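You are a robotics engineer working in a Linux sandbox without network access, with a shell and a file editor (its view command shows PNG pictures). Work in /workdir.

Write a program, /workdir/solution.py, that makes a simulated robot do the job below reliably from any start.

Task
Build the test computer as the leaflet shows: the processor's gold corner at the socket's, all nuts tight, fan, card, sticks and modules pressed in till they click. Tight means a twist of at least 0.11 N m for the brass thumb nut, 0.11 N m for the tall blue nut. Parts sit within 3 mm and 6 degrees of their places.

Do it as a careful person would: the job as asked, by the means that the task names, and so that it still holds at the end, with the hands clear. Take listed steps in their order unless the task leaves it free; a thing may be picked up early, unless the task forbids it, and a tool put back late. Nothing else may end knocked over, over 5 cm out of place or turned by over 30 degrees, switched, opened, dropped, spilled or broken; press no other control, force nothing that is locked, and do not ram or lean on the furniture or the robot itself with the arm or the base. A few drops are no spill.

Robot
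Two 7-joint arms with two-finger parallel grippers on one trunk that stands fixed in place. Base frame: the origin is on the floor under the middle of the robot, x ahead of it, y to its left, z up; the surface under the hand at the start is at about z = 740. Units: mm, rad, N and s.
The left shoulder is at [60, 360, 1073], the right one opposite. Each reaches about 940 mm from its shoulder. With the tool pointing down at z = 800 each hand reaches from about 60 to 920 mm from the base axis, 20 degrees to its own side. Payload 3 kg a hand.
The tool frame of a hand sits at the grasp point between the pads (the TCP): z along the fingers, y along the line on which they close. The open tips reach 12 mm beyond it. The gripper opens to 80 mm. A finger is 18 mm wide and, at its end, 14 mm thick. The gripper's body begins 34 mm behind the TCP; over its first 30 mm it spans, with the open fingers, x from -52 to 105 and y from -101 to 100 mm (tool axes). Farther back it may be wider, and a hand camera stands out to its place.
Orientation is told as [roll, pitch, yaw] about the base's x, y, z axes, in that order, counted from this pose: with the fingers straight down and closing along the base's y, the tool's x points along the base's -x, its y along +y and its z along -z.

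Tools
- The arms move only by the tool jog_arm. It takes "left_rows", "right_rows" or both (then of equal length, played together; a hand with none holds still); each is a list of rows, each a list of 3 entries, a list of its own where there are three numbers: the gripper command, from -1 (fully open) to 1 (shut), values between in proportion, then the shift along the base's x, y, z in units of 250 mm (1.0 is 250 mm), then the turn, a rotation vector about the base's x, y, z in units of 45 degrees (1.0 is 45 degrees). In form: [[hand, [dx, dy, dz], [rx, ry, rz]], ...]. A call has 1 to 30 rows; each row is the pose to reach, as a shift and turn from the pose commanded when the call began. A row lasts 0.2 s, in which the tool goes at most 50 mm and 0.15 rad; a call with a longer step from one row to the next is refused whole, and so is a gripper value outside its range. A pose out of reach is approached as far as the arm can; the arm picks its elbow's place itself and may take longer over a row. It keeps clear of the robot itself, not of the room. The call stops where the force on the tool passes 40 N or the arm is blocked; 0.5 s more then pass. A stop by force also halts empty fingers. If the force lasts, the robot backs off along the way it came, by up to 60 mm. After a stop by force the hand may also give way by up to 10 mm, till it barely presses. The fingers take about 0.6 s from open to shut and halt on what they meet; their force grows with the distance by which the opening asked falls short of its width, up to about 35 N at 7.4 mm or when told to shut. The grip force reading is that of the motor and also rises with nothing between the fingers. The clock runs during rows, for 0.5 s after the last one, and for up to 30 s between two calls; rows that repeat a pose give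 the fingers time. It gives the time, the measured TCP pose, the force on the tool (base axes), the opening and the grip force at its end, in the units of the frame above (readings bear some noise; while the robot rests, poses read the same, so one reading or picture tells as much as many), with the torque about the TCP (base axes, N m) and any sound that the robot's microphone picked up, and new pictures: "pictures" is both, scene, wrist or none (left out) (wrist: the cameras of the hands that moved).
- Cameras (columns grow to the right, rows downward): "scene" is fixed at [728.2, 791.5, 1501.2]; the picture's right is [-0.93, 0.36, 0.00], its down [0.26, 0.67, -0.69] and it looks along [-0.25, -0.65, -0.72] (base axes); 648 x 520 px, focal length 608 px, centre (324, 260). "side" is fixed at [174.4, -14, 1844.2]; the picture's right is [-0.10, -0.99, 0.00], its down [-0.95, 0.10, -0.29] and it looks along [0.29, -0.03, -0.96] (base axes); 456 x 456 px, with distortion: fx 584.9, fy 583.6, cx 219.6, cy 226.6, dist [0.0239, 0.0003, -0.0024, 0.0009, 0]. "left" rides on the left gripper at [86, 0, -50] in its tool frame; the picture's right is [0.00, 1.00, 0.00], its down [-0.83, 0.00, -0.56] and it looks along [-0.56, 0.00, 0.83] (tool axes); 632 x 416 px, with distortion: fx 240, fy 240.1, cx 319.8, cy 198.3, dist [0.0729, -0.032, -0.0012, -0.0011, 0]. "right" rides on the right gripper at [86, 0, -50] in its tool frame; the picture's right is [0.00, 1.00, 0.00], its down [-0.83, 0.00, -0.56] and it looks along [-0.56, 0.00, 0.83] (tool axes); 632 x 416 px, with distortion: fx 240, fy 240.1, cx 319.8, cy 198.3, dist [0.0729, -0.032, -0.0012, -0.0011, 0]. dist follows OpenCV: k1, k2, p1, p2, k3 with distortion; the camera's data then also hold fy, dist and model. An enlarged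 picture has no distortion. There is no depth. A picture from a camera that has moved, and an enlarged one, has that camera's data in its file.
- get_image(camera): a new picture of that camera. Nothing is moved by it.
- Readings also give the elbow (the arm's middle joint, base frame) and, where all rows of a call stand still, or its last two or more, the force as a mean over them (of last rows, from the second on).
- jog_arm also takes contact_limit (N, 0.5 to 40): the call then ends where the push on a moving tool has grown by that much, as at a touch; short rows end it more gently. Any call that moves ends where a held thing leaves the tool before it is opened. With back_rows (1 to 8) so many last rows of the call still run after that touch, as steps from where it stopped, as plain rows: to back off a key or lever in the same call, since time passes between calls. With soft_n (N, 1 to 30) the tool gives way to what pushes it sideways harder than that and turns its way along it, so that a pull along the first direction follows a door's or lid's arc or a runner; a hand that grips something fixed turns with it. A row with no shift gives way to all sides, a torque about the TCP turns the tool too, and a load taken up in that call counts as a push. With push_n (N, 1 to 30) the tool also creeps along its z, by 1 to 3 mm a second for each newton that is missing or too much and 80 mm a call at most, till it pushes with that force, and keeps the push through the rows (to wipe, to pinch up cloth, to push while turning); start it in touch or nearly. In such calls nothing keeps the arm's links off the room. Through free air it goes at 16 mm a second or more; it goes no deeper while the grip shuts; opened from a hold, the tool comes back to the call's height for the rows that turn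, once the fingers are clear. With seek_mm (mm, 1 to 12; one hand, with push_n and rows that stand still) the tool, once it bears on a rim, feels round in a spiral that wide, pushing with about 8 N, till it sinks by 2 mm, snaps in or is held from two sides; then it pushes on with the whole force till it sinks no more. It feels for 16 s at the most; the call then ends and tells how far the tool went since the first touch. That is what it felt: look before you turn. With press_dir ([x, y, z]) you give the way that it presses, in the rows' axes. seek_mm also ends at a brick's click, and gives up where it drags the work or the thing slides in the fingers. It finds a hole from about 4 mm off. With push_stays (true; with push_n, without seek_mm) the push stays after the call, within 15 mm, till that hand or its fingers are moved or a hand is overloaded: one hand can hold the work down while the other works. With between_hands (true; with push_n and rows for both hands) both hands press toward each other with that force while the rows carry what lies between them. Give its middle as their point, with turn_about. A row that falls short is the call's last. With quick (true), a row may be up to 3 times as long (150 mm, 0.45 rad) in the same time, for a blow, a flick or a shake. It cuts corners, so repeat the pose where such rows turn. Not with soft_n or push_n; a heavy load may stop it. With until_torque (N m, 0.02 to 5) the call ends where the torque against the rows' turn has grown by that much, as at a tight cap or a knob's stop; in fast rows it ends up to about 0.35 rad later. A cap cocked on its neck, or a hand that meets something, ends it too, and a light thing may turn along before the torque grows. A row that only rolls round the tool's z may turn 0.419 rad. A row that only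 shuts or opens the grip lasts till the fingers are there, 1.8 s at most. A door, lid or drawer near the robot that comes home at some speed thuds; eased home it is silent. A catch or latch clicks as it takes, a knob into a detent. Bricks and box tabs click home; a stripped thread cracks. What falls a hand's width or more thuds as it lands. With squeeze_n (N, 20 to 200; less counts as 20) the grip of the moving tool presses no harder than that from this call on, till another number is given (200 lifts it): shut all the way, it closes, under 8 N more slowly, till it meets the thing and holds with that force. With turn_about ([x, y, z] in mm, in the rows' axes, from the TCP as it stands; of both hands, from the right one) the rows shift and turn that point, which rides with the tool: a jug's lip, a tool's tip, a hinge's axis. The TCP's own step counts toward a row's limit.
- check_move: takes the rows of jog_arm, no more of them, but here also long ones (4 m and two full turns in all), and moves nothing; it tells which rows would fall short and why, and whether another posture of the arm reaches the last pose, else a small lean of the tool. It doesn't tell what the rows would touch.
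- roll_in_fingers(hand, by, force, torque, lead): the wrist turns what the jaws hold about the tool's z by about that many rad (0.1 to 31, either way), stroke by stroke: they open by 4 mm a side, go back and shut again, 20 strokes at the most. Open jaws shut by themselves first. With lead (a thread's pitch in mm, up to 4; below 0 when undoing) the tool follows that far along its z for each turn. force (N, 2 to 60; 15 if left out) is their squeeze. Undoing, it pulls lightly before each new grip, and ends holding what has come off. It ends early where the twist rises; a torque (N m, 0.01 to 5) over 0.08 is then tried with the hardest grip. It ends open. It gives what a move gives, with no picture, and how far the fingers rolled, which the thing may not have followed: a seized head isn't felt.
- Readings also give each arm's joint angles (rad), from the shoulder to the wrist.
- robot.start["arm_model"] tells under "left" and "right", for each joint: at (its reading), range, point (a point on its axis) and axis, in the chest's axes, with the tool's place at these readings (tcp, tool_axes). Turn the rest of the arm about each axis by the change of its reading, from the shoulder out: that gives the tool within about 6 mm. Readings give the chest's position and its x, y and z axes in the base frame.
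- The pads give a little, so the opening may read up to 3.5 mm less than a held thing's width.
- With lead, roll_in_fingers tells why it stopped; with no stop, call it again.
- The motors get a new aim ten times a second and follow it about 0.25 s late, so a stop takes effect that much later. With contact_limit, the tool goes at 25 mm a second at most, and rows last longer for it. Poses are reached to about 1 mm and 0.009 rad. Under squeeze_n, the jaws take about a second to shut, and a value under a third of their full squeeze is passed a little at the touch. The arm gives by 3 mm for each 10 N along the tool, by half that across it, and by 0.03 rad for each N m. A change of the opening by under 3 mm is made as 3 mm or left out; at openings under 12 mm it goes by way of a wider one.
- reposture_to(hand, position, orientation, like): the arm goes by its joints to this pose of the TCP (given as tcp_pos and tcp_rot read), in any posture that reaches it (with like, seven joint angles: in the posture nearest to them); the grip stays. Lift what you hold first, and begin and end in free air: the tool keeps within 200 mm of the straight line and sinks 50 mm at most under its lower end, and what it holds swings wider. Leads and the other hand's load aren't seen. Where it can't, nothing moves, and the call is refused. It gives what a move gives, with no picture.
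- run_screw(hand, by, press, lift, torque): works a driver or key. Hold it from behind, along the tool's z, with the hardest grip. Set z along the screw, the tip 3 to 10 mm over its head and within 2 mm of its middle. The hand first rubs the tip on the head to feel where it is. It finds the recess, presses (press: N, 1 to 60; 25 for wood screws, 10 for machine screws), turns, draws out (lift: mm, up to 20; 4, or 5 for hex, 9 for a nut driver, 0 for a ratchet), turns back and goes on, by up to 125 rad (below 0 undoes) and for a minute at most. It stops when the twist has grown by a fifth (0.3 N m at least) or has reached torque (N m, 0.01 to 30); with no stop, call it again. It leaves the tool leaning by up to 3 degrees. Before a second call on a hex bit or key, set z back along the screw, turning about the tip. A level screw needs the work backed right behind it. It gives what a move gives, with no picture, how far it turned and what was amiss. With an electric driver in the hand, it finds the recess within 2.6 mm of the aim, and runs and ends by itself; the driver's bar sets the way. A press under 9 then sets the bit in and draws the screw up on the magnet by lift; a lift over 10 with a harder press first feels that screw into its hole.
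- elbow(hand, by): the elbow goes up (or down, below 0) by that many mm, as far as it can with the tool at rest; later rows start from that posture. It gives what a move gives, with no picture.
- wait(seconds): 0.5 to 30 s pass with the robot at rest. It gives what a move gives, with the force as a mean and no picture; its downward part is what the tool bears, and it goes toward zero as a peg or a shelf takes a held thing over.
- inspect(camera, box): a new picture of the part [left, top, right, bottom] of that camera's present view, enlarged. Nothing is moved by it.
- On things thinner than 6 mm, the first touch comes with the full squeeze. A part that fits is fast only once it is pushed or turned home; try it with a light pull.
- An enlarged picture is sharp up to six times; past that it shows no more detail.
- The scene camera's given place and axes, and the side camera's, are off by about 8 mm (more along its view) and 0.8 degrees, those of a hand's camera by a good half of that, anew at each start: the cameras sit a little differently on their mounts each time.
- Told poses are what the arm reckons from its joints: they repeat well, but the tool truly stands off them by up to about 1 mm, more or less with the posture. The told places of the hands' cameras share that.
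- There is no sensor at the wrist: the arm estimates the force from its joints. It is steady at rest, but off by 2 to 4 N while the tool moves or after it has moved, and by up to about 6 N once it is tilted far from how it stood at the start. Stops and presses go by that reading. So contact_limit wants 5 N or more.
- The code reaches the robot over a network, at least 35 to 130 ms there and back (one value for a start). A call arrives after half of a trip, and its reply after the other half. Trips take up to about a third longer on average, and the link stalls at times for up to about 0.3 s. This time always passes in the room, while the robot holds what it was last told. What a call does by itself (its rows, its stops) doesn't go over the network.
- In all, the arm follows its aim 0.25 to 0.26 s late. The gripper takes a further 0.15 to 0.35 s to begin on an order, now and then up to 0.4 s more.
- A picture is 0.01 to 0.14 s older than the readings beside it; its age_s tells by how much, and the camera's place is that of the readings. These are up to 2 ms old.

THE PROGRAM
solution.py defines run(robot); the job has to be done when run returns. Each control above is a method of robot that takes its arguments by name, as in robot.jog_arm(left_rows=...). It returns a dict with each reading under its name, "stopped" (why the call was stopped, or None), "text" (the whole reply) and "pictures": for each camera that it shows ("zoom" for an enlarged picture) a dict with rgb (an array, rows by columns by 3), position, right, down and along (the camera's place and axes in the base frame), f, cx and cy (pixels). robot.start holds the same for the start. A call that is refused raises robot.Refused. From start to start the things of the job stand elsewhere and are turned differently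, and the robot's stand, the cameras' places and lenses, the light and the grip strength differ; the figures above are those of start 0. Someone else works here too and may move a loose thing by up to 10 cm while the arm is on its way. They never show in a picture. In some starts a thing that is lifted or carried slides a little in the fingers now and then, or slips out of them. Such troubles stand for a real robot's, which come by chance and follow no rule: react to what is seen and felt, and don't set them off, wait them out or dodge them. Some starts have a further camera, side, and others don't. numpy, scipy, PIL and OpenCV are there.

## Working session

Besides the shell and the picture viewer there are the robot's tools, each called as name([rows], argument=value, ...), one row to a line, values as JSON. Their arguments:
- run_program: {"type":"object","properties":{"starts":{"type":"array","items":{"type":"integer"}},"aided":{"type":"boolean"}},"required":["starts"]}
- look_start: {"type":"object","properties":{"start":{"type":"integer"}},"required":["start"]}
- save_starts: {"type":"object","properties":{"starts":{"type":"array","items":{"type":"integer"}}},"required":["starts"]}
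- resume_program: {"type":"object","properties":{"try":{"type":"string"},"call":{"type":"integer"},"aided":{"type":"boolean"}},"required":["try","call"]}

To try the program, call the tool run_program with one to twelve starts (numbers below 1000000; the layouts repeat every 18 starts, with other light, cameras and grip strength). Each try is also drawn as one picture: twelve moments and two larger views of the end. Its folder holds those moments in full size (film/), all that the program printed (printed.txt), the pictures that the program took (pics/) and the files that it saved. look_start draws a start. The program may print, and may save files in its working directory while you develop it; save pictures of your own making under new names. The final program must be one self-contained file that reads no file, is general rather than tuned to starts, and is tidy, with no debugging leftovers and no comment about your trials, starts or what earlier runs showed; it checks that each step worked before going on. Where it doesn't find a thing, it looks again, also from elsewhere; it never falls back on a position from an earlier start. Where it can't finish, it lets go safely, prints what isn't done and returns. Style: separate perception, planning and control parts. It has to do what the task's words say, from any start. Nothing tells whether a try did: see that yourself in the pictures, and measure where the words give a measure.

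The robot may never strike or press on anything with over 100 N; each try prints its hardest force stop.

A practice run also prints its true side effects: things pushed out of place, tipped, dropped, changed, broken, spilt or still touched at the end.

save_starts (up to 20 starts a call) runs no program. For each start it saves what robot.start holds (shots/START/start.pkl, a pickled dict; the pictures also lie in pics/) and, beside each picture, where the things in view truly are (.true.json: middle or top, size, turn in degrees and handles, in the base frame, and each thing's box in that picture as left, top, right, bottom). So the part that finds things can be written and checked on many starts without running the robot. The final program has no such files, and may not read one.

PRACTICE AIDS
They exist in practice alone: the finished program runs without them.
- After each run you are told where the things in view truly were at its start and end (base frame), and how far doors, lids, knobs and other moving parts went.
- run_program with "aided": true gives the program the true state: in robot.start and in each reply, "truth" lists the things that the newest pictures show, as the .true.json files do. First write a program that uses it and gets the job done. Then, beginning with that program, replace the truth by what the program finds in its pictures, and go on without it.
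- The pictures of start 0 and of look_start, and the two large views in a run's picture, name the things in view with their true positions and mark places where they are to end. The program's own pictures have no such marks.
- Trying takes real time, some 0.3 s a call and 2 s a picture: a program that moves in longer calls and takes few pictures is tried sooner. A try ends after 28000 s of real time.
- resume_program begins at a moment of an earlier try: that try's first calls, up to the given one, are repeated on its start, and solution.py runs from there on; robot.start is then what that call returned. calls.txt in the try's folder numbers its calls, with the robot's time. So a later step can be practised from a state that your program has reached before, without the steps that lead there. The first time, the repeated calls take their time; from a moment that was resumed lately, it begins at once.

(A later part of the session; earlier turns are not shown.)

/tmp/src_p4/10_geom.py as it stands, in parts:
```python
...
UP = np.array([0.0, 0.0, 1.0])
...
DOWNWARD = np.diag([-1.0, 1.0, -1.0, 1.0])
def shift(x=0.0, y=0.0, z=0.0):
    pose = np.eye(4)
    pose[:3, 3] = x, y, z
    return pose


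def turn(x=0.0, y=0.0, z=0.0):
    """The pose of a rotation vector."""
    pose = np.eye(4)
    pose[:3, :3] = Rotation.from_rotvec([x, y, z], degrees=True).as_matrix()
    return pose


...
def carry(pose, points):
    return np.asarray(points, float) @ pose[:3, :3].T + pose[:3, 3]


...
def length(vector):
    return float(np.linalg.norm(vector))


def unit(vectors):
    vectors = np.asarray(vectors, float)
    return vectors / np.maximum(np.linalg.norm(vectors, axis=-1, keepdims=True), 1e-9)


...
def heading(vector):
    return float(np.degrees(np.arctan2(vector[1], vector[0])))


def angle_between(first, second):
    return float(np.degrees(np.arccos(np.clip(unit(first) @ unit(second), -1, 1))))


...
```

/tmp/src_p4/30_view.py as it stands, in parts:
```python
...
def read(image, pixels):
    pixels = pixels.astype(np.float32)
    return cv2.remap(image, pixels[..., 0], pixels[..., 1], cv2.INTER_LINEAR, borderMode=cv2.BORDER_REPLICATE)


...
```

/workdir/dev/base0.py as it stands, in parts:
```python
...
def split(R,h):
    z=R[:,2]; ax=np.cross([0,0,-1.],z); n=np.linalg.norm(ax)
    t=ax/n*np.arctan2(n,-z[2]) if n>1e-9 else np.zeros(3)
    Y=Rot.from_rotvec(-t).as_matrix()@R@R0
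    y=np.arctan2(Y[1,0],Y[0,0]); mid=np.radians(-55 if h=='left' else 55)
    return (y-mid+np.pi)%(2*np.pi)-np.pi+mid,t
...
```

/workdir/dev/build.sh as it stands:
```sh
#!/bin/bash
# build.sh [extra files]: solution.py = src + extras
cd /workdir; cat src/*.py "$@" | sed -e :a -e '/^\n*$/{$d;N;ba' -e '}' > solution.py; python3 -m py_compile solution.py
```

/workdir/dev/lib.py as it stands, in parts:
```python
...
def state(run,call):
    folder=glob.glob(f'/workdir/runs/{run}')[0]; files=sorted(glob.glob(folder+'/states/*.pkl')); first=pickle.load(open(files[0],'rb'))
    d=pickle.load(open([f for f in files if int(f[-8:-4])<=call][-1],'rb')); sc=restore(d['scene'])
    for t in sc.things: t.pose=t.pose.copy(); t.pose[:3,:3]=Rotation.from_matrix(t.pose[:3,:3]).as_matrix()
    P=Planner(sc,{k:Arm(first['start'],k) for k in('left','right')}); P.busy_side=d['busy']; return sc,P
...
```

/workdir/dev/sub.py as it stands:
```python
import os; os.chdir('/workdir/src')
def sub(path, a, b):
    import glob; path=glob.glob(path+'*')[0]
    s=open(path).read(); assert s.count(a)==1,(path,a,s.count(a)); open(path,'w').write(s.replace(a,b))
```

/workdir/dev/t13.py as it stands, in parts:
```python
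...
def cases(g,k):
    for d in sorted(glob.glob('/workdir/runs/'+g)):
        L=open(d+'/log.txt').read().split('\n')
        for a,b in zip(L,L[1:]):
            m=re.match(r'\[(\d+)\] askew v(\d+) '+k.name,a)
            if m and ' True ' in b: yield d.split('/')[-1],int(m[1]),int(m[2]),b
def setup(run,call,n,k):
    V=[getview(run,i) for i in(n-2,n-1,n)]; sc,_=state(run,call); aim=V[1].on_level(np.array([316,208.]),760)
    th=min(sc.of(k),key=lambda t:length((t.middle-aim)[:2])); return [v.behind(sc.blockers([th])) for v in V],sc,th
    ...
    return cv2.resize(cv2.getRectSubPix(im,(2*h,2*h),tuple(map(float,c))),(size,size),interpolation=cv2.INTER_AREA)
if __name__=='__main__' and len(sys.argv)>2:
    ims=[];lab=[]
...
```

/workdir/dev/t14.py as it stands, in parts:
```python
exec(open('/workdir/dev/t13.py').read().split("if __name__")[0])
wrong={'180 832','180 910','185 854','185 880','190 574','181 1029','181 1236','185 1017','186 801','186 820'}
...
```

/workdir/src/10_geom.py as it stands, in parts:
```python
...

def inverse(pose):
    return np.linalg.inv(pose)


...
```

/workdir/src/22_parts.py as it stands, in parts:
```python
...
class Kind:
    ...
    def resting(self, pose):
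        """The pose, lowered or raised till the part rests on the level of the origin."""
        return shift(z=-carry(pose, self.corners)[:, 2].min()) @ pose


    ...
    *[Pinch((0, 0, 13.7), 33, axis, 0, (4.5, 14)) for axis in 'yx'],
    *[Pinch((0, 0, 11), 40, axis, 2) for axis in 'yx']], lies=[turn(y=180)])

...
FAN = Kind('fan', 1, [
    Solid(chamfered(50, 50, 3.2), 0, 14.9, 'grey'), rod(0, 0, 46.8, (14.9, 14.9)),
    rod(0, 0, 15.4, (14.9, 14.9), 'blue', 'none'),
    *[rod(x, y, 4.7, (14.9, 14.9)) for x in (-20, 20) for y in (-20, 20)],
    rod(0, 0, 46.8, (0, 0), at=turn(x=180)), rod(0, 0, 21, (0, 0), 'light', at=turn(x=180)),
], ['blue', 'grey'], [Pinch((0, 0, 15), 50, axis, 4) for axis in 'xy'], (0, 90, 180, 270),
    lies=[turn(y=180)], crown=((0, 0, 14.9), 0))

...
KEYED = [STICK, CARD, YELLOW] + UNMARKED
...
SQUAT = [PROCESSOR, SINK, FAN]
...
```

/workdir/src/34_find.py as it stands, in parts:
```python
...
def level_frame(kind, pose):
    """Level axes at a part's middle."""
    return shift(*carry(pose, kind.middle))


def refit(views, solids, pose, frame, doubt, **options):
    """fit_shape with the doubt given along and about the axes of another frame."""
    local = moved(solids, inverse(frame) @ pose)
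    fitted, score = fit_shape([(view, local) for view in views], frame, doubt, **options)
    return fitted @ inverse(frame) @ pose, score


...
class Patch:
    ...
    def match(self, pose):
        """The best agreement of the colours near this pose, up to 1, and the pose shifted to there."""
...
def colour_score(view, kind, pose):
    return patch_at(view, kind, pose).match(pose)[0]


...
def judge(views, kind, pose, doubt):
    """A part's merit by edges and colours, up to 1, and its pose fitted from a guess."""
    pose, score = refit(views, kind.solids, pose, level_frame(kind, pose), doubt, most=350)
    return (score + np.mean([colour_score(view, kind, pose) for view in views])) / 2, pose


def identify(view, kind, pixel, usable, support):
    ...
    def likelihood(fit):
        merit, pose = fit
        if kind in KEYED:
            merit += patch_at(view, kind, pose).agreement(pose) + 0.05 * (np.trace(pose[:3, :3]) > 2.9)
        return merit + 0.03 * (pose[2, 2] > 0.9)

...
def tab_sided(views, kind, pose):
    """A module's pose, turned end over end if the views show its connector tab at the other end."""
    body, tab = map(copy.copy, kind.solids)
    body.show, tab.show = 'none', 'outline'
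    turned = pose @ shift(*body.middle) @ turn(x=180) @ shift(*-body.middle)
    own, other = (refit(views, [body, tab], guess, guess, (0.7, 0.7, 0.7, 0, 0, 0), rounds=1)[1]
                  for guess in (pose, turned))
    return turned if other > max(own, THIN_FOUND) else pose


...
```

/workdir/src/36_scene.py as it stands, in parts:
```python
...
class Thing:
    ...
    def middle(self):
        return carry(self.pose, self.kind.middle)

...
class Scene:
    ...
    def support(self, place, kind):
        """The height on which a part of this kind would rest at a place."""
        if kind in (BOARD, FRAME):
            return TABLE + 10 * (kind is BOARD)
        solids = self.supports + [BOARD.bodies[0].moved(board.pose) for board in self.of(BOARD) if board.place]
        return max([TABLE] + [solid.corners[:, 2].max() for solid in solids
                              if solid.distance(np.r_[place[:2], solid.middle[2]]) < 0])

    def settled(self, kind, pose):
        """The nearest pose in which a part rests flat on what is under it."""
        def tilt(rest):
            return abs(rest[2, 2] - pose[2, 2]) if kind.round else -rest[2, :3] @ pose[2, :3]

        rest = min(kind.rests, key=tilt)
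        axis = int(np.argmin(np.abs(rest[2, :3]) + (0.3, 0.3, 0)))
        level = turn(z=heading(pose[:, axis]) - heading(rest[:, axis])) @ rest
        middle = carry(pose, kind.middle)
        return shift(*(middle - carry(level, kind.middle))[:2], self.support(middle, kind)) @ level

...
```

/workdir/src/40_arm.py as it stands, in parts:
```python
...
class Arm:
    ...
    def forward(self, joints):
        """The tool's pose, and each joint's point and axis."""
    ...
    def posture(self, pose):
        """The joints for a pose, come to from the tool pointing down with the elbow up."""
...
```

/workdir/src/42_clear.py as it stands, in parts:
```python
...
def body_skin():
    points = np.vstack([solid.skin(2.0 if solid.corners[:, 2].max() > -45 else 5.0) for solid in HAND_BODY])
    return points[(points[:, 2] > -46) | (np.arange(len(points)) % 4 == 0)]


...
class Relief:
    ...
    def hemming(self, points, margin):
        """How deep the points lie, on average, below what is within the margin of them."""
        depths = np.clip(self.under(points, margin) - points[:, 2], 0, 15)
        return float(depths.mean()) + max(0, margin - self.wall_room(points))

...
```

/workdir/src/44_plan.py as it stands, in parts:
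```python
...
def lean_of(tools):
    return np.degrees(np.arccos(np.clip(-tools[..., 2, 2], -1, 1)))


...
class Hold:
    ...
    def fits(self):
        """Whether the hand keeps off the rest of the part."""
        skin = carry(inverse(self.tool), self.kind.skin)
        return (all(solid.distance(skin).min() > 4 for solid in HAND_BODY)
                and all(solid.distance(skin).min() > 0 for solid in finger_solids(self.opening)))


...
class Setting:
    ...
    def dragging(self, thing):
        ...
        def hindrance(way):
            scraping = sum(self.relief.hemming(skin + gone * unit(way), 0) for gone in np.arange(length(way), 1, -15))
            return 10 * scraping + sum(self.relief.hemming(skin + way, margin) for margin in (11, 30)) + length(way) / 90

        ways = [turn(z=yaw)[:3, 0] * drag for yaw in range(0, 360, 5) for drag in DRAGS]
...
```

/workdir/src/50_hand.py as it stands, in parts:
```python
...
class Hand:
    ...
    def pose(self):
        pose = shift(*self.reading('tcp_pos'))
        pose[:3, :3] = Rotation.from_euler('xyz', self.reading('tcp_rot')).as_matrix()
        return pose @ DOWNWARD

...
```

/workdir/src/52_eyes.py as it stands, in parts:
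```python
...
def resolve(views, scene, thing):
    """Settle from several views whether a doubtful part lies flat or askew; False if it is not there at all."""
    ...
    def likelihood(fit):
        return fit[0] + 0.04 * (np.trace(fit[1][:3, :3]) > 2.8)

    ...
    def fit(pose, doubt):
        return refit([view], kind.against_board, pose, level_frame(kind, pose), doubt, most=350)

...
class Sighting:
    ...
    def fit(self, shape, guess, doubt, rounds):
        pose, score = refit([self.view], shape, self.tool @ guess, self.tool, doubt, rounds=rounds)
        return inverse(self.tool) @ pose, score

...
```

```bash
cd /workdir; cat > /tmp/e4.py <<'E'
exec(open('/workdir/dev/sub.py').read())
sub('22',''' for axis in 'yx']], lies=[turn(y=180)])''',''' for axis in 'yx']])''')
sub('22','''    lies=[turn(y=180)], crown=((0, 0, 14.9), 0))''','''    crown=((0, 0, 14.9), 0))''')
sub('36','''min(kind.rests, key=tilt)''','''min(kind.rests + [kind.resting(turn(y=180))] * (kind in SQUAT), key=tilt)''')
sub('44','''            return 10 * scraping + sum(self.relief.hemming(skin + way, margin) for margin in (11, 30)) + length(way) / 90
''','''            hemming = sum(self.relief.hemming(skin + way, margin) for margin in (11, 30))
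            return 10 * scraping + hemming + length(way) / 90
''')
E
python3 /tmp/e4.py; dev/build.sh; python3 dev/lint.py; cat > dev/t16.py <<'E'
exec(open('/workdir/dev/t13.py').read().split("if __name__")[0])
for k in map(kind_of,sys.argv[2:]):
    for run,call,n,b in cases(sys.argv[1],k):
        V,sc,th=setup(run,call,n,k); th.pose=shift(*(th.middle-k.middle)[:2],sc.support(th.middle,k))@turn(z=heading(th.pose[:,0])); r=resolve(V,sc,th)
        print(run[-3:],b[:5],b[b.index('True')+5:][:90],'=>',r,th.askew,th.middle.round(1),round(angle_between(th.pose[:3,2],UP)),flush=True)
E
timeout 500 python3 dev/t16.py '030*18[15]' fan proc | head -12; grep "==" runs/027_start112/log.txt | head -22 | cut -c1-40 | tr '\n' ' '
```

```text
UNUSED def run 2912
UNUSED arg edges_from eye
SIGNATURE .update 2010
181 [414] ASKEW [ 586.7 -174.3 754.4] tilt 163 true [([587.0, -174.0, 755.0], 163)] => True True [ 586.7 -174.3  754.3] 163
181 [433] flat [ 590. -171.5 752.4] tilt 0 true [([590.0, -172.0, 752.0], 180)] => True False [ 590.  -171.5  752.4] 0
185 [648] flat [ 622.8 -230.2 752.4] tilt 0 true [([623.0, -230.0, 752.0], 0)] => True False [ 622.8 -230.2  752.4] 0
181 [285] ASKEW [624.4 -38.3 789.4] tilt 1 true [([625.0, -21.0, 798.0], 0), ([624.0, -39.0, 791.0], => True True [624.4 -38.2 789.4] 1
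181 [317] ASKEW [626.6 -36.2 789.8] tilt 0 true [([626.0, -19.0, 798.0], 0), ([626.0, -37.0, 791.0], => True True [626.6 -36.2 789.7] 0
185 [280] ASKEW [647.2 -95.3 755.3] tilt 130 true [([651.0, -89.0, 743.0], 180)] => True True [647.3 -95.1 755. ] 131
185 [309] ASKEW [671.3 -91.7 746.7] tilt 169 true [([672.0, -92.0, 743.0], 180)] => True False [672.7 -91.  742.3] 180
185 [339] ASKEW [642.9 -98. 743.3] tilt 179 true [([643.0, -98.0, 743.0], 180)] => True False [643.3 -98.  742.3] 180
185 [367] ASKEW [653.9 -98. 743.3] tilt 179 true [([654.0, -99.0, 743.0], 180)] => True True [653.9 -98.  743.3] 179
185 [396] ASKEW [632.6 -95.4 742.9] tilt 180 true [] => True False [632.7 -95.1 742.3] 180
185 [425] ASKEW [663.2 -97.5 742.9] tilt 179 true [([663.0, -98.0, 743.0], 180)] => True True [663.1 -97.5 743. ] 179
185 [451] ASKEW [698.9 -99.8 743.4] tilt 179 true [([699.0, -100.0, 743.0], 180)] => True True [699.  -99.8 743.4] 179
[62] == spacer 4 sim 55 real 61 cpu 11 [83] == spacer 3 sim 102 real 130 cpu 28 [104] == spacer 2 sim 137 real 172 cpu 3 [124] == spacer 1 sim 171 real 216 cpu 4 [144] == mainboard 1 sim 203 real 264 cp [169] == processor 1 sim 245 real 322 cp [186] == processor 1 sim 269 real 345 cp [206] == processor 1 sim 305 real 384 cp [211] == processor 1 sim 326 real 405 cp [230] == processor 1 sim 360 real 444 cp [235] == processor 1 sim 379 real 462 cp [256] == processor 1 sim 419 real 510 cp [261] == processor 1 sim 441 real 531 cp [281] == processor 1 sim 480 real 574 cp [286] == processor 1 sim 501 real 593 cp [306] == processor 1 sim 535 real 629 cp [310] == processor 1 sim 556 real 650 cp [330] == processor 1 sim 591 real 688 cp [334] == processor 1 sim 610 real 705 cp [354] == processor 1 sim 647 real 744 cp [359] == processor 1 sim 673 real 766 cp [382]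 == processor 1 sim 719 real 814 cp Traceback (most recent call last):
  File "/workdir/dev/t16.py", line 5, in <module>
    print(run[-3:],b[:5],b[b.index('True')+5:][:90],'=>',r,th.askew,th.middle.round(1),round(angle_between(th.pose[:3,2],UP)),flush=True)
    ~~~~~^^^^^^^^^^^^^^^^^^^^^^^^^^^^^^^^^^^^^^^^^^^^^^^^^^^^^^^^^^^^^^^^^^^^^^^^^^^^^^^^^^^^^^^^^^^^^^^^^^^^^^^^^^^^^^^^^^^^^^^^^^^^^^^^
BrokenPipeError: [Errno 32] Broken pipe
Exception ignored on flushing sys.stdout:
BrokenPipeError: [Errno 32] Broken pipe
```

```bash
cd /workdir; cat > /tmp/t.py <<'E'
exec(open('/workdir/dev/t13.py').read().split("if __name__")[0])
k=FAN
for run,call,n,b in cases('030*',k):
    V,sc,th=setup(run,call,n,k)
    out=[]
    for p in (th.pose, th.pose@shift(*k.middle)@turn(y=180)@shift(*-k.middle)):
        pose,score=refit(V,k.solids,p,level_frame(k,p),(1,1,1,1,1,1),most=350)
        out.append((round(pose[2,2]),round(score,2),np.round([colour_score(v,k,pose) for v in V],2)))
    print(run,call,out)
E
python3 /tmp/t.py
```

```text
030_start180 476 [(1, 0.7, array([0.44, 0.61, 0.56])), (-1, 0.6, array([0.46, 0.61, 0.56]))]
030_start180 506 [(1, 0.75, array([0.9 , 0.9 , 0.88])), (-1, 0.68, array([0.92, 0.91, 0.88]))]
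030_start181 414 [(-1, 0.83, array([0.84, 0.89, 0.84])), (1, 0.75, array([0.82, 0.88, 0.84]))]
030_start181 433 [(1, 0.75, array([0.86, 0.86, 0.8 ])), (-1, 0.83, array([0.87, 0.87, 0.82]))]
030_start182 343 [(1, 0.81, array([0.88, 0.89, 0.88])), (-1, 0.73, array([0.89, 0.9 , 0.88]))]
030_start185 648 [(1, 0.84, array([0.89, 0.89, 0.87])), (-1, 0.75, array([0.9 , 0.9 , 0.87]))]
030_start186 301 [(1, 0.85, array([0.87, 0.85, 0.84])), (-1, 0.76, array([0.88, 0.86, 0.85]))]
030_start190 333 [(1, 0.81, array([0.87, 0.88, 0.87])), (-1, 0.73, array([0.88, 0.88, 0.88]))]
```

```bash
cd /workdir; cat > /tmp/e5.py <<'E'
exec(open('/workdir/dev/sub.py').read())
sub('10','''def inverse(pose):''','''def somersault(point):
    """Half a turn about the line along x through a point."""
    return shift(*point) @ turn(x=180) @ shift(*-point)


def inverse(pose):''')
sub('34','pose @ shift(*body.middle) @ turn(x=180) @ shift(*-body.middle)','pose @ somersault(body.middle)')
sub('52','0.04 * (np.trace(fit[1][:3, :3]) > 2.8)','0.04 * (kind not in SQUAT and np.trace(fit[1][:3, :3]) > 2.8)')
sub('52','''    if kind in KEYED:
        fits.append(judge(views, kind, max(fits, key=leading)[1] @ turn(z=180), (1,) * 6))
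''','''    if kind in KEYED + SQUAT:
        twin = turn(z=180) if kind in KEYED else somersault(kind.middle)
        fits.append(judge(views, kind, max(fits, key=leading)[1] @ twin, (1,) * 6))
''')
E
python3 /tmp/e5.py; dev/build.sh; timeout 500 python3 dev/t16.py '030*' fan heat; echo '{"skip":[2,5],"drop":[],"try":"027_start112","call":206,"stop":4}' > dev/cfg.json; dev/build.sh dev/hook.py dev/eA.py
```

```text
180 [476] ASKEW [600.5 -93.7 772.1] tilt 54 true [([600.0, -94.0, 773.0], 54)] => True True [600.5 -93.7 772.1] 54
180 [506] flat [ 470.8 -159.2 747.4] tilt 0 true [([471.0, -159.0, 747.0], 0)] => True False [ 470.8 -159.2  747.4] 0
181 [414] ASKEW [ 586.7 -174.3 754.4] tilt 163 true [([587.0, -174.0, 755.0], 163)] => True True [ 586.7 -174.3  754.3] 163
181 [433] flat [ 590. -171.5 752.4] tilt 0 true [([590.0, -172.0, 752.0], 180)] => True False [ 590.  -171.5  752.4] 180
182 [343] flat [ 574.6 -292.3 752.4] tilt 0 true [([575.0, -293.0, 752.0], 0)] => True False [ 574.6 -292.3  752.4] 0
185 [648] flat [ 622.8 -230.2 752.4] tilt 0 true [([623.0, -230.0, 752.0], 0)] => True False [ 622.8 -230.2  752.4] 0
186 [301] flat [ 537.3 -301.2 752.4] tilt 0 true [([537.0, -301.0, 752.0], 0)] => True False [ 537.3 -301.2  752.4] 0
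190 [333] flat [ 674.5 -356.9 752.4] tilt 0 true [([675.0, -357.0, 752.0], 0)] => True False [ 674.5 -356.9  752.4] 0
180 [397] flat [ 472.2 -277.7 754.6] tilt 0 true [([472.0, -278.0, 755.0], 0)] => True False [ 472.2 -277.7  754.6] 0
181 [365] flat [ 552. -484.2 754.6] tilt 0 true [([552.0, -484.0, 755.0], 0)] => True False [ 552.  -484.2  754.6] 0
182 [294] flat [ 472. -273. 754.6] tilt 0 true [([472.0, -273.0, 755.0], 0)] => True False [ 472.  -273.   754.6] 0
185 [594] flat [ 531.7 -189.4 754.6] tilt 0 true [([532.0, -189.0, 755.0], 0)] => True False [ 531.7 -189.4  754.6] 0
186 [252] flat [ 440.4 -297.1 754.6] tilt 0 true [([440.0, -297.0, 755.0], 1)] => True False [ 440.4 -297.1  754.6] 0
190 [270] ASKEW [ 627.6 -294.1 758.1] tilt 14 true [([628.0, -294.0, 758.0], 14)] => True True [ 627.6 -294.1  758.1] 14
```

resume_program(try="027_start112", call=206, aided=true)

```text
start 112: the program ran to its end; ended at 859 s after 240 calls; force stops 2, the hardest at 40 N; side effects: none; picture: runs/034_start112/film.png
truly, at the start (base frame, mm): small mainboard middle [658.0, 381.0, 772.0], turned 160.0 degrees; orange board spacer middle [674.0, 184.0, 747.0], turned 101.0 degrees; orange board spacer middle [560.0, 169.0, 747.0], turned 20.0 degrees; orange board spacer middle [482.0, 265.0, 747.0], turned -75.0 degrees; orange board spacer middle [807.0, 385.0, 747.0], turned -117.0 degrees; small processor middle [623.0, -160.0, 757.0], turned -90.0 degrees; heat sink middle [513.0, -330.0, 755.0], turned 109.0 degrees; brass thumb nut middle [601.0, 200.0, 747.0], turned -174.0 degrees; brass thumb nut middle [511.0, 39.0, 747.0], turned -104.0 degrees; brass thumb nut middle [499.0, 175.0, 747.0], turned -56.0 degrees; brass thumb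 nut middle [560.0, 98.0, 747.0], turned -101.0 degrees; tall blue nut middle [466.0, 41.0, 749.0], turned 121.0 degrees; tall blue nut middle [524.0, -103.0, 749.0], turned -9.0 degrees; white sink fan middle [622.0, -226.0, 752.0], turned -98.0 degrees; blue memory stick middle [767.0, -285.0, 762.0], turned -90.0 degrees; blue memory stick middle [725.0, -285.0, 762.0], turned -90.0 degrees
truly, at the end (base frame, mm): small mainboard middle [675.0, 30.0, 798.0], turned -90.0 degrees; orange board spacer middle [598.0, -66.0, 775.0], turned 90.0 degrees; orange board spacer middle [751.0, -66.0, 775.0], turned -69.0 degrees; orange board spacer middle [599.0, 126.0, 775.0], turned -111.0 degrees; orange board spacer middle [751.0, 126.0, 775.0], turned -87.0 degrees; small processor middle [507.0, 95.0, 743.0], turned -68.0 degrees; heat sink middle [513.0, -330.0, 755.0], turned 109.0 degrees; brass thumb nut middle [601.0, 200.0, 747.0], turned -174.0 degrees; brass thumb nut middle [511.0, 39.0, 747.0], turned -104.0 degrees; brass thumb nut middle [505.0, 165.0, 747.0], turned -50.0 degrees; brass thumb nut middle [560.0, 98.0, 747.0], turned -101.0 degrees; tall blue nut middle [466.0, 41.0, 749.0], turned 121.0 degrees; tall blue nut middle [524.0, -103.0, 749.0], turned -9.0 degrees; white sink fan middle [622.0, -226.0, 752.0], turned -98.0 degrees; blue memory stick middle [767.0, -285.0, 762.0], turned -90.0 degrees; blue memory stick middle [725.0, -285.0, 762.0], turned -90.0 degrees
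Trouble: the right hand did not arrive: stopped in row 15 (right hand): the arm was blocked; the commanded pose is now the measured one.
Trouble: the processor slipped out of the fingers.
Trouble: the other hand did not get the processor.
Trouble: the right hand did not arrive: stopped in row 22 (right hand): the arm was blocked; the commanded pose is now the measured one.
Trouble: the right hand did not arrive: stopped in row 22 (right hand): the force on the tool passed its limit at 40 N (the readings are from after the stop); the commanded pose is now the measured one.
Trouble: the right hand did not arrive: stopped in row 22 (right hand): the force on the tool passed its limit at 40 N (the readings are from after the stop); the commanded pose is now the measured one.
```

```bash
cd /workdir; grep -v "\] id \|askew v" runs/034_start112/log.txt | cut -c1-165 | head -95
```

```text
[0] tray [ 685.29 -245.16 740. 0. 0. -0.04] leaflet [-0. 0. 0. 0. 0. 0.]
[0] == processor 1 sim 306 real 189 cpu 1
[0] TRANSFER processor left 27.0 (634,-124,760 y-74 p0) -> (535,-25,753 y0 p0) ASIDE ROUGH HANDOVER [-0.7 11.3 -9.3]
[1] r  11r g80  > 619.7 -360.2 1040.3 | 0.0 0.1 0.1 | F 1 -0 -1 T 0.16 0.11 -0.01 w 79.5 E -358 1383 
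[2] l  18r g64  > 634.1 -123.5 825.3 | -0.1 0.3 -73.6 | F -1 -0 1 T 0.04 0.10 0.00 w 63.7 E 182 1189 
[3] l  3r g48  > 633.9 -123.3 786.1 | -0.1 0.3 -73.6 | F -1 2 2 T -0.18 0.13 -0.06 w 47.5 E 177 1167 
[4] l  8r g48 contact=10 > 634.3 -123.8 760.1 | 0.3 0.0 -73.6 | F -0 0 3 T 0.06 0.00 -0.10 w 47.5 E 174 1151 
[5] l  3r g0  > 634.3 -123.8 760.1 | 0.3 0.0 -73.6 | F -0 1 3 T 0.05 0.00 -0.07 w 38.9 E 174 1151 
[7] sight v1 processor 0.3 [ 0. -0. 0. -0. 0. 0.]
[8] l  4r g0  > 634.3 -123.7 775.7 | 0.2 0.0 -73.6 | F -0 2 0 T -0.10 0.25 -0.07 w 38.9 E 176 1162 
[9] l  28r g0  > 516.0 206.9 964.9 | 16.6 65.4 85.4 | F -0 -2 -3 T -0.12 0.15 0.10 w 38.9 E 375 1356 
[10] l  6r g0  > 486.3 289.7 983.2 | 80.1 45.0 150.3 | F -0 -1 -4 T -0.45 0.20 0.18 w 38.9 E 410 1343 
[11] r  19r g58  > 483.9 -297.1 981.7 | 74.0 23.4 -34.1 | F -1 -3 0 T 0.15 0.07 0.02 w 57.8 E -384 1396 the right wrist leant on something, up to 59 N | stops so far
[12] r  14r g58  > 484.2 -297.4 981.3 | 73.6 23.1 -34.1 | F -1 -3 -0 T 0.24 -0.09 0.01 w 57.8 E -384 1396 the right wrist leant on something, up to 16 N | stops so f
[13] r  13r g58  > 485.3 -297.7 981.6 | 72.7 22.6 -34.0 | F -2 -3 -1 T 0.35 -0.13 -0.08 w 57.8 E -384 1396 the right wrist leant on something, up to 25 N | stops so 
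[14] l  28r g0 contact=6 > 486.2 290.4 872.2 | 79.9 45.1 150.2 | F 0 -1 -4 T -0.56 0.29 0.13 w 38.9 E 424 1288 stops so far: 3
[15] l  28r g0 contact=6 > 486.4 290.1 814.0 | 79.9 45.1 150.2 | F -2 -0 0 T -0.47 0.07 0.27 w 38.9 E 430 1250 stops so far: 3 | row 17: TOUCH
[16] l  3r g54  > 486.4 290.0 814.0 | 79.9 45.1 150.2 | F 0 -1 -4 T -0.66 0.17 0.07 w 53.8 E 430 1250 stops so far: 3
[16] TROUBLE the right hand did not arrive: stopped in row 15 (right hand): the arm was blocked; the commanded pose is now the measured one
[17] l  5r g54 contact=15 > 485.9 289.6 858.9 | 79.9 45.1 150.2 | F 0 0 -3 T -0.35 0.24 0.17 w 53.8 E 425 1280 stops so far: 3
[17] == processor 1 sim 363 real 244 cpu 15
[18] r  13r g58  > 619.8 -360.5 1039.9 | 0.0 0.0 0.1 | F -0 -0 -0 T 0.22 0.03 -0.09 w 57.8 E -358 1383 stops so far: 3
[19] l  20r g80  > 491.1 274.6 925.5 | -0.1 22.3 0.0 | F 0 0 1 T -0.07 0.22 0.14 w 79.9 E 345 1378 stops so far: 3
[23] l  11r g80  > 488.1 271.2 925.1 | 0.0 22.0 -70.1 | F -0 2 3 T -0.27 0.18 -0.25 w 79.9 E 334 1386 stops so far: 3
[27] l  21r g80  > 488.1 277.8 924.9 | 0.3 22.0 70.4 | F -0 -0 0 T 0.06 0.02 -0.04 w 79.9 E 353 1391 stops so far: 3
[31] l  22r g80  > 486.9 255.5 863.7 | 0.1 5.9 -75.2 | F -1 1 2 T 0.02 0.02 -0.03 w 79.9 E 338 1379 stops so far: 3
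[34] l  11r g80  > 477.4 242.8 864.2 | 0.3 6.1 0.2 | F 2 1 2 T -0.07 0.39 -0.10 w 79.9 E 334 1379 stops so far: 3
[37] l  11r g80  > 486.8 229.8 863.9 | -0.2 5.9 75.0 | F 0 2 2 T -0.02 0.23 0.03 w 79.9 E 330 1379 stops so far: 3
[39] resolve processor True ASKEW [491.3 241. 743.7] tilt 179 true [([491.0, 241.0, 743.0], 180)]
[39] == processor 1 sim 400 real 276 cpu 25
[39] TRANSFER processor right 28.1 (491,241,755 y-258 p0) -> (519,170,755 y0 p16) ASIDE ROUGH HANDOVER [ 0.1 0.2 -9.4]
[40] l  11r g80  > 620.0 479.9 1039.8 | -0.1 0.2 -0.1 | F 0 1 2 T 0.02 0.16 -0.07 w 79.9 E 381 1379 stops so far: 3
[41] r  19r g64  > 490.9 241.0 820.3 | -0.1 0.0 101.6 | F 1 0 1 T 0.14 0.10 -0.03 w 63.7 E -144 1195 stops so far: 3
[42] r  3r g48  > 491.7 240.8 781.3 | -0.1 0.0 101.6 | F 0 -0 1 T 0.08 0.00 -0.04 w 47.5 E -137 1173 stops so far: 3
[43] r  8r g48 contact=10 > 490.9 241.2 755.4 | -0.1 0.0 101.6 | F 0 -1 0 T 0.21 0.04 0.04 w 47.5 E -132 1156 stops so far: 3
[44] r  3r g0  > 491.2 241.0 755.2 | -0.1 0.0 101.6 | F 1 0 0 T 0.10 0.07 0.04 w 38.9 E -132 1156 stops so far: 3
[46] sight v11 processor 0.66 [ 0.9 0.1 0.3 0.5 0.6 -0. ]
[47] r  4r g0  > 491.3 240.8 771.4 | -0.1 0.0 101.6 | F -0 -0 0 T 0.04 -0.12 -0.10 w 38.9 E -135 1167 stops so far: 3
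[48] r  15r g0  > 520.1 133.6 875.1 | -0.1 -0.2 101.6 | F 0 1 1 T 0.12 0.02 0.05 w 0.0 E -214 1278 heard: thud | stops so far: 3 | row 7: the held thing left the too
[49] r  3r g54  > 520.1 133.3 875.3 | -0.1 -0.1 101.6 | F 2 1 -0 T 0.02 0.16 0.02 w 53.8 E -214 1278 stops so far: 3
[49] TROUBLE the processor slipped out of the fingers
[50] r  5r g54 contact=15 > 520.1 133.9 920.1 | -0.1 -0.1 101.6 | F 1 0 -1 T -0.01 0.00 -0.15 w 53.8 E -222 1295 stops so far: 3
[50] == processor 1 sim 438 real 305 cpu 34
[51] r  15r g54  > 620.1 -360.1 1039.9 | 0.1 -0.1 -0.3 | F 1 0 0 T -0.02 0.06 0.01 w 53.8 E -360 1383 stops so far: 3
[52] l  10r g80  > 523.7 132.9 925.2 | -0.2 22.1 -0.3 | F 0 1 -0 T 0.00 0.19 0.11 w 79.9 E 305 1352 stops so far: 3
[56] l  11r g80  > 520.9 130.1 925.6 | -0.1 22.2 -70.2 | F -1 0 1 T -0.16 0.16 0.00 w 79.9 E 293 1356 stops so far: 3
[60] l  21r g80  > 522.1 137.4 925.5 | -0.1 22.3 70.1 | F -0 -1 1 T 0.13 0.06 0.02 w 79.9 E 321 1376 stops so far: 3
[64] l  22r g80  > 506.5 179.7 864.0 | -0.2 6.0 -75.1 | F -0 1 3 T -0.13 0.21 0.02 w 79.9 E 318 1366 stops so far: 3
[67] l  11r g80  > 495.3 166.4 864.2 | 0.1 5.9 0.4 | F 1 2 2 T -0.01 0.34 -0.02 w 79.9 E 311 1367 stops so far: 3
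[70] l  11r g80  > 506.6 153.3 864.0 | 0.0 5.9 75.0 | F -0 0 1 T -0.18 0.28 0.04 w 79.9 E 302 1366 stops so far: 3
[72] resolve processor True ASKEW [510.2 167.4 755.2] tilt 148 true [([510.0, 168.0, 755.0], 147), ([499.0, 175.0, 747.0], 0)]
[72] == processor 1 sim 473 real 335 cpu 44
[72] TRANSFER processor left 8.3 (510,167,755 y-164 p0) -> (507,124,755 y-210 p16) ASIDE ROUGH HANDOVER [-0. -0.6 2.1]
[73] l  28r g61  > 509.5 164.6 829.1 | -0.1 -1.2 -116.3 | F -1 1 1 T -0.13 0.02 -0.07 w 60.7 E 338 1349 stops so far: 3
[74] l  7r g61  > 510.5 166.8 819.4 | 0.2 0.1 -163.8 | F 0 0 2 T -0.08 0.12 -0.04 w 60.7 E 355 1340 stops so far: 3
[75] l  3r g45  > 510.0 167.3 780.8 | 0.2 0.0 -163.7 | F -0 2 2 T -0.10 0.24 0.22 w 44.9 E 352 1319 stops so far: 3
[76] l  8r g45 contact=10 > 510.5 166.8 755.3 | 0.2 0.0 -163.7 | F -0 2 2 T -0.06 0.16 -0.02 w 44.9 E 347 1302 stops so far: 3
[77] l  3r g0  > 510.4 166.3 755.4 | -0.2 0.3 -163.7 | F 1 1 1 T -0.02 0.34 -0.10 w 16.8 E 345 1303 stops so far: 3
[79] sight v21 processor 0.01 [ 0. 0. -0. 0. -0. -0.]
[80] l  4r g0  > 510.7 167.4 771.6 | -0.2 0.3 -163.7 | F 0 -0 0 T 0.03 0.19 -0.23 w 16.8 E 349 1313 stops so far: 3
[81] l  25r g0  > 460.2 274.8 1006.8 | -64.8 -25.1 -11.4 | F -1 -1 -2 T -0.30 -0.02 0.12 w 16.8 E 341 1394 stops so far: 3
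[82] r  20r g61  > 461.1 -280.9 1006.8 | -45.1 -56.6 140.0 | F -1 -2 -0 T 0.22 0.06 -0.12 w 61.1 E -379 1396 stops so far: 3
[84] sight v22 processor 0.02 [ 0. 0. -0. 0. -0. -0.]
[85] l  8r g0  > 460.4 -0.3 979.2 | -64.8 -25.1 -11.5 | F 0 -2 -3 T -0.32 -0.01 0.08 w 16.8 E 346 1380 stops so far: 3
[86] r  7r g61  > 461.5 -48.3 996.5 | -44.7 -56.8 139.7 | F -0 -2 0 T 0.17 0.02 -0.08 w 61.1 E -330 1391 stops so far: 3
[87] r  10r g61 contact=10 > 461.7 -7.0 979.0 | -44.8 -56.7 139.7 | F -1 -1 -0 T 0.22 0.03 -0.10 w 61.1 E -314 1384 stops so far: 3
[88] r  3r g0  > 461.2 -7.1 979.0 | -46.0 -56.5 140.4 | F -3 -2 -2 T 0.32 -0.39 -0.55 w 23.4 E -314 1384 stops so far: 3
[89] r  3r g61  > 461.4 -7.1 979.1 | -44.8 -56.8 139.9 | F -1 -2 0 T 0.09 -0.09 -0.15 w 61.4 E -314 1384 stops so far: 3
[90] r  8r g61  > 460.2 -281.4 1006.5 | -44.9 -56.8 139.9 | F -1 -1 -0 T 0.16 -0.05 -0.14 w 61.4 E -379 1396 the right wrist leant on something, up to 19 N | stops s
[91] l  7r g0  > 460.0 274.3 1006.2 | -64.7 -25.1 -11.5 | F -0 -2 -2 T -0.14 -0.04 0.14 w 17.2 E 341 1394 stops so far: 4
[92] r  19r g61  > 620.2 -360.2 1039.8 | -0.2 0.2 -0.2 | F -0 -0 1 T 0.11 0.00 0.04 w 61.4 E -360 1383 stops so far: 4
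[93] l  24r g0  > 509.7 166.3 796.0 | 0.0 0.5 -163.6 | F -0 0 1 T 0.14 0.09 -0.07 w 17.2 E 353 1327 stops so far: 4
[94] l  2r g0  > 510.2 166.5 777.0 | 0.0 0.4 -163.6 | F -1 -0 2 T 0.15 0.12 -0.07 w 17.2 E 351 1316 stops so far: 4
[95] l  8r g0 contact=6 > 510.0 166.6 758.0 | -0.1 0.4 -163.6 | F -0 0 1 T -0.02 0.02 0.16 w 17.2 E 347 1304 stops so far: 4 | row 8: TOUCH
[95] height processor 2.6 xy [-0.3 -0.2]
[95] height processor 2.6 xy [-0.3 -0.2]
[96] l  3r g51  > 510.0 166.6 758.0 | 0.0 0.4 -163.6 | F -0 0 1 T -0.03 0.01 0.15 w 51.2 E 347 1304 stops so far: 4
[97] l  6r g51  > 509.9 167.3 823.2 | -0.2 0.1 -164.0 | F -0 -0 0 T 0.02 0.12 -0.10 w 51.2 E 357 1342 stops so far: 4
[97] TROUBLE the other hand did not get the processor
[98] l  5r g51 contact=15 > 510.2 167.1 868.2 | -0.2 0.1 -164.1 | F 1 1 1 T -0.08 0.18 -0.11 w 51.2 E 353 1364 stops so far: 4
[98] == processor 1 sim 552 real 416 cpu 49
[99] l  24r g80  > 513.8 166.9 924.6 | 0.3 22.0 0.2 | F 0 2 1 T -0.10 0.10 0.00 w 79.9 E 331 1360 stops so far: 4
[105] l  11r g80  > 511.5 163.3 925.3 | 0.1 21.7 -70.3 | F -0 1 2 T -0.20 0.14 -0.18 w 79.9 E 318 1366 stops so far: 4
[109] l  21r g80  > 511.4 170.6 925.5 | 0.1 21.9 70.1 | F -0 -1 -0 T 0.01 0.00 0.11 w 79.9 E 335 1382 stops so far: 4
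[113] l  22r g80  > 501.8 127.1 864.6 | 0.0 6.1 -75.0 | F 0 2 2 T -0.03 0.16 -0.03 w 79.9 E 322 1358 stops so far: 4
[116] l  11r g80  > 491.3 113.6 863.4 | -0.1 5.9 -0.1 | F 0 3 1 T -0.32 0.19 0.01 w 79.9 E 310 1359 stops so far: 4
[119] l  11r g80  > 620.8 479.1 1040.0 | 0.1 -0.3 -0.1 | F -1 1 1 T -0.06 0.08 -0.04 w 79.9 E 385 1379 stops so far: 4
[120] r  13r g80  > 501.1 100.8 864.0 | 0.0 6.4 75.3 | F 0 -0 1 T 0.14 -0.03 -0.08 w 79.9 E -217 1287 stops so far: 4
[122] resolve processor True flat [511.6 97.4 742.3] tilt 180 true [([512.0, 98.0, 743.0], 180)]
[122] == processor 1 sim 590 real 447 cpu 58
[122] TRANSFER processor right 23.8 (512,97,754 y22 p-0) -> (522,-24,755 y-150 p16) ASIDE ROUGH HANDOVER [ 0. 0. -9.5]
[123] r  8r g64  > 512.2 96.6 818.7 | 0.0 0.0 21.1 | F 1 1 0 T -0.15 0.13 0.02 w 64.0 E -201 1277 stops so far: 4
[125] again v34 processor True 0.65 d [ 0. -0.2 0. ] [-0. 0. 0.2]
[126] r  3r g48  > 511.4 97.4 780.0 | 0.0 0.0 21.8 | F 0 0 2 T -0.01 0.07 0.02 w 47.9 E -190 1255 stops so far: 4
[127] r  8r g48 contact=10 > 511.1 97.7 753.8 | 0.0 0.0 21.9 | F 0 -0 2 T 0.08 -0.15 -0.05 w 47.9 E -183 1239 stops so far: 4
```

```bash
cd /workdir; grep "leant" runs/034_start112/log.txt | cut -c1-150; echo; grep -l "leant" runs/0[23]*/log.txt; grep -h "leant" runs/02[6-9]*/log.txt runs/030*/log.txt | cut -c1-170 | head; cat > /tmp/t.py <<'E'
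exec(open('/workdir/dev/lib.py').read())
sc,P=state('027_start112',206)
def gap(arm,j):
    tool,pts,_=arm.forward(j); a,b=pts[3],pts[5]; d=unit(b-a); q=carry(tool,body_skin()[body_skin()[:,2]>-110])
    t=np.clip((q-a)@d,0,length(b-a)); return np.linalg.norm(q-a-t[:,None]*d,axis=1).min()
print(P.arms['right'].limits.T, P.arms['right'].points)
R=[]
for f in ['034_start112']+[d.split('/')[-1] for d in sorted(glob.glob('/workdir/runs/0[23][0789]*')) if d.split('/')[-1][:3] in('030','029','027')]:
  for l in open(f'/workdir/runs/{f}/log.txt'):
    m=re.match(r'\[(\d+)\] ([lr]) .*> ([-0-9. ]+)\| ([-0-9. ]+)\|.* E ([-0-9]+) ([-0-9]+)',l)
    if m:
        pose=shift(*map(float,m[3].split())); pose[:3,:3]=Rotation.from_euler('xyz',list(map(float,m[4].split())),degrees=True).as_matrix(); pose=pose@DOWNWARD
        if lean_of(pose)>40:
            arm=P.arms['left' if m[2]=='l' else 'right']; j=arm.posture(pose); R.append((j[5],f,m[1],m[2],round(lean_of(pose)),j.round(2),round(gap(arm,j)),arm.forward(j)[1][3,1:].round(),m[5],m[6],'LEANT' if 'leant' in l else ''))
for r in sorted(R,key=lambda r:-r[0])[:30]: print(*r[1:])
E
python3 /tmp/t.py
```

```text
[11] r  19r g58  > 483.9 -297.1 981.7 | 74.0 23.4 -34.1 | F -1 -3 0 T 0.15 0.07 0.02 w 57.8 E -384 1396 the right wrist leant on something, up to 59 N
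[12] r  14r g58  > 484.2 -297.4 981.3 | 73.6 23.1 -34.1 | F -1 -3 -0 T 0.24 -0.09 0.01 w 57.8 E -384 1396 the right wrist leant on something, up to 16
[13] r  13r g58  > 485.3 -297.7 981.6 | 72.7 22.6 -34.0 | F -2 -3 -1 T 0.35 -0.13 -0.08 w 57.8 E -384 1396 the right wrist leant on something, up to 2
[90] r  8r g61  > 460.2 -281.4 1006.5 | -44.9 -56.8 139.9 | F -1 -1 -0 T 0.16 -0.05 -0.14 w 61.4 E -379 1396 the right wrist leant on something, up to
[134] r  22r g0  > 423.6 -267.1 959.3 | 108.5 42.7 -17.4 | F -3 -3 0 T -0.08 0.13 -0.28 w 38.9 E -382 1368 the right forearm leant on something, up to
[135] r  6r g0  > 600.8 -162.5 1009.9 | 108.4 42.6 -17.7 | F -3 -6 1 T -0.20 0.06 -0.18 w 38.9 E -332 1354 the right forearm leant on something, up to
[182] r  22r g0  > 429.3 -270.7 960.2 | 104.7 41.6 -20.9 | F -2 -4 0 T -0.01 0.13 -0.05 w 38.9 E -383 1374 the right forearm leant on something, up to
[230] r  22r g0  > 429.1 -271.2 959.2 | 104.0 41.0 -21.5 | F -1 -4 1 T -0.05 0.08 -0.11 w 38.9 E -383 1374 the right forearm leant on something, up to
[231] r  6r g0  > 600.0 -160.4 1010.1 | 104.2 41.0 -21.4 | F -3 -5 -0 T -0.10 0.02 -0.18 w 38.9 E -332 1359 the right forearm leant on something, up t

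runs/034_start112/log.txt
[[-2.86 -1.73 -2.86  0.1  -2.86 -0.58 -3.65]
 [ 2.86  1.73  2.86  3.04  2.86  3.12  2.08]] [[  60.  -359.9 1072.8]
 [  60.  -359.9 1072.8]
 [  72.9 -354.6 1388.5]
 [ 146.5 -317.5 1384.9]
 [ 457.7 -159.6 1204.6]
 [ 457.7 -159.6 1204.6]
 [ 536.1 -119.7 1097.6]]
034_start112 12 r 75 [ 1.8   1.69 -1.77  1.8   1.7   2.15 -1.02] 94 [ -34. 1051.] -384 1396 LEANT
034_start112 13 r 74 [ 1.8   1.68 -1.77  1.8   1.69  2.14 -1.02] 94 [ -34. 1055.] -384 1396 LEANT
034_start112 11 r 75 [ 2.    1.69 -1.77  1.8   1.7   2.13 -1.16] 88 [ -39. 1050.] -384 1396 LEANT
027_start111 761 r 62 [ 1.44  0.82 -1.81  2.53  1.47  2.04 -2.66] 106 [-155. 1303.] -374 1398 
027_start111 752 r 62 [ 1.44  0.81 -1.81  2.53  1.47  2.03 -2.66] 106 [-157. 1305.] -373 1398 
034_start112 90 r 67 [ 1.4   0.7  -1.76  2.53  1.46  2.02 -3.04] 102 [-184. 1324.] -379 1396 LEANT
034_start112 82 r 67 [ 1.41  0.7  -1.76  2.53  1.46  2.01 -3.05] 102 [-183. 1324.] -379 1396 
027_start109 670 r 86 [-0.29  0.65  0.08  1.69  0.99  1.95  0.68] 101 [-428. 1275.] -402 1274 
030_start185 957 l 86 [-0.29  0.64  0.08  1.7   0.99  1.95  0.68] 106 [ 428. 1276.] 436 1276 
030_start185 948 l 86 [-0.29  0.64  0.08  1.7   0.99  1.95  0.68] 106 [ 428. 1276.] 434 1276 
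027_start109 679 r 86 [-0.3   0.64  0.08  1.7   1.    1.95  0.68] 102 [-428. 1276.] -401 1275 
030_start182 696 r 62 [ 1.56  0.98 -1.84  2.61  1.91  1.86 -2.21] 103 [-110. 1267.] -377 1398 
030_start190 654 r 60 [ 1.57  1.01 -1.86  2.6   1.89  1.86 -2.18] 102 [-105. 1261.] -374 1399 
030_start185 949 r 62 [ 1.55  0.96 -1.83  2.61  1.9   1.85 -2.23] 104 [-115. 1271.] -368 1399 
027_start110 1029 r 60 [ 1.57  1.   -1.85  2.6   1.89  1.85 -2.19] 102 [-107. 1264.] -366 1399 
030_start182 705 r 62 [ 1.55  0.95 -1.84  2.6   1.89  1.85 -2.22] 104 [-116. 1273.] -379 1398 
030_start185 958 r 62 [ 1.55  0.96 -1.83  2.61  1.9   1.85 -2.22] 104 [-115. 1272.] -367 1399 
027_start110 1020 r 60 [ 1.57  1.   -1.85  2.6   1.89  1.84 -2.19] 102 [-107. 1264.] -366 1399 
027_start111 1021 l 46 [-1.48  1.48  1.25  2.64 -2.45  1.83 -0.94] 104 [ 669. 1077.] 348 1339 
034_start112 10 l 83 [-0.32  0.34  0.05  2.16  0.94  1.83  1.3 ] 86 [ 413. 1343.] 410 1343 
030_start190 663 r 60 [ 1.58  0.98 -1.86  2.6   1.87  1.82 -2.19] 103 [-111. 1270.] -373 1399 
027_start111 1027 l 46 [-1.48  1.35  1.35  2.66 -2.29  1.78 -0.9 ] 105 [ 664. 1126.] 352 1359 
029_start175 508 l 45 [-0.04  0.93 -0.01  1.29 -0.06  1.71 -0.08] 104 [ 373. 1195.] 378 1195 
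030_start180 1137 l 56 [-0.15  0.27  0.03  1.83  0.78  1.67  0.83] 107 [ 382. 1355.] 359 1354 
030_start180 1138 l 56 [-0.15  0.27  0.03  1.83  0.78  1.67  0.83] 107 [ 382. 1355.] 359 1354 
030_start180 1136 l 56 [-0.15  0.27  0.03  1.82  0.78  1.67  0.83] 107 [ 382. 1355.] 359 1354 
029_start175 511 l 45 [-0.04  1.01 -0.01  1.25 -0.06  1.66 -0.08] 104 [ 374. 1171.] 378 1171 
029_start175 516 l 45 [-0.04  1.03 -0.01  1.24 -0.06  1.66 -0.07] 104 [ 373. 1164.] 377 1164 
034_start112 14 l 83 [-0.44  0.6   0.2   2.1   0.86  1.65  1.19] 96 [ 451. 1287.] 424 1288 
029_start175 513 l 45 [-0.04  1.07 -0.01  1.22 -0.06  1.64 -0.07] 104 [ 373. 1153.] 378 1153 
```

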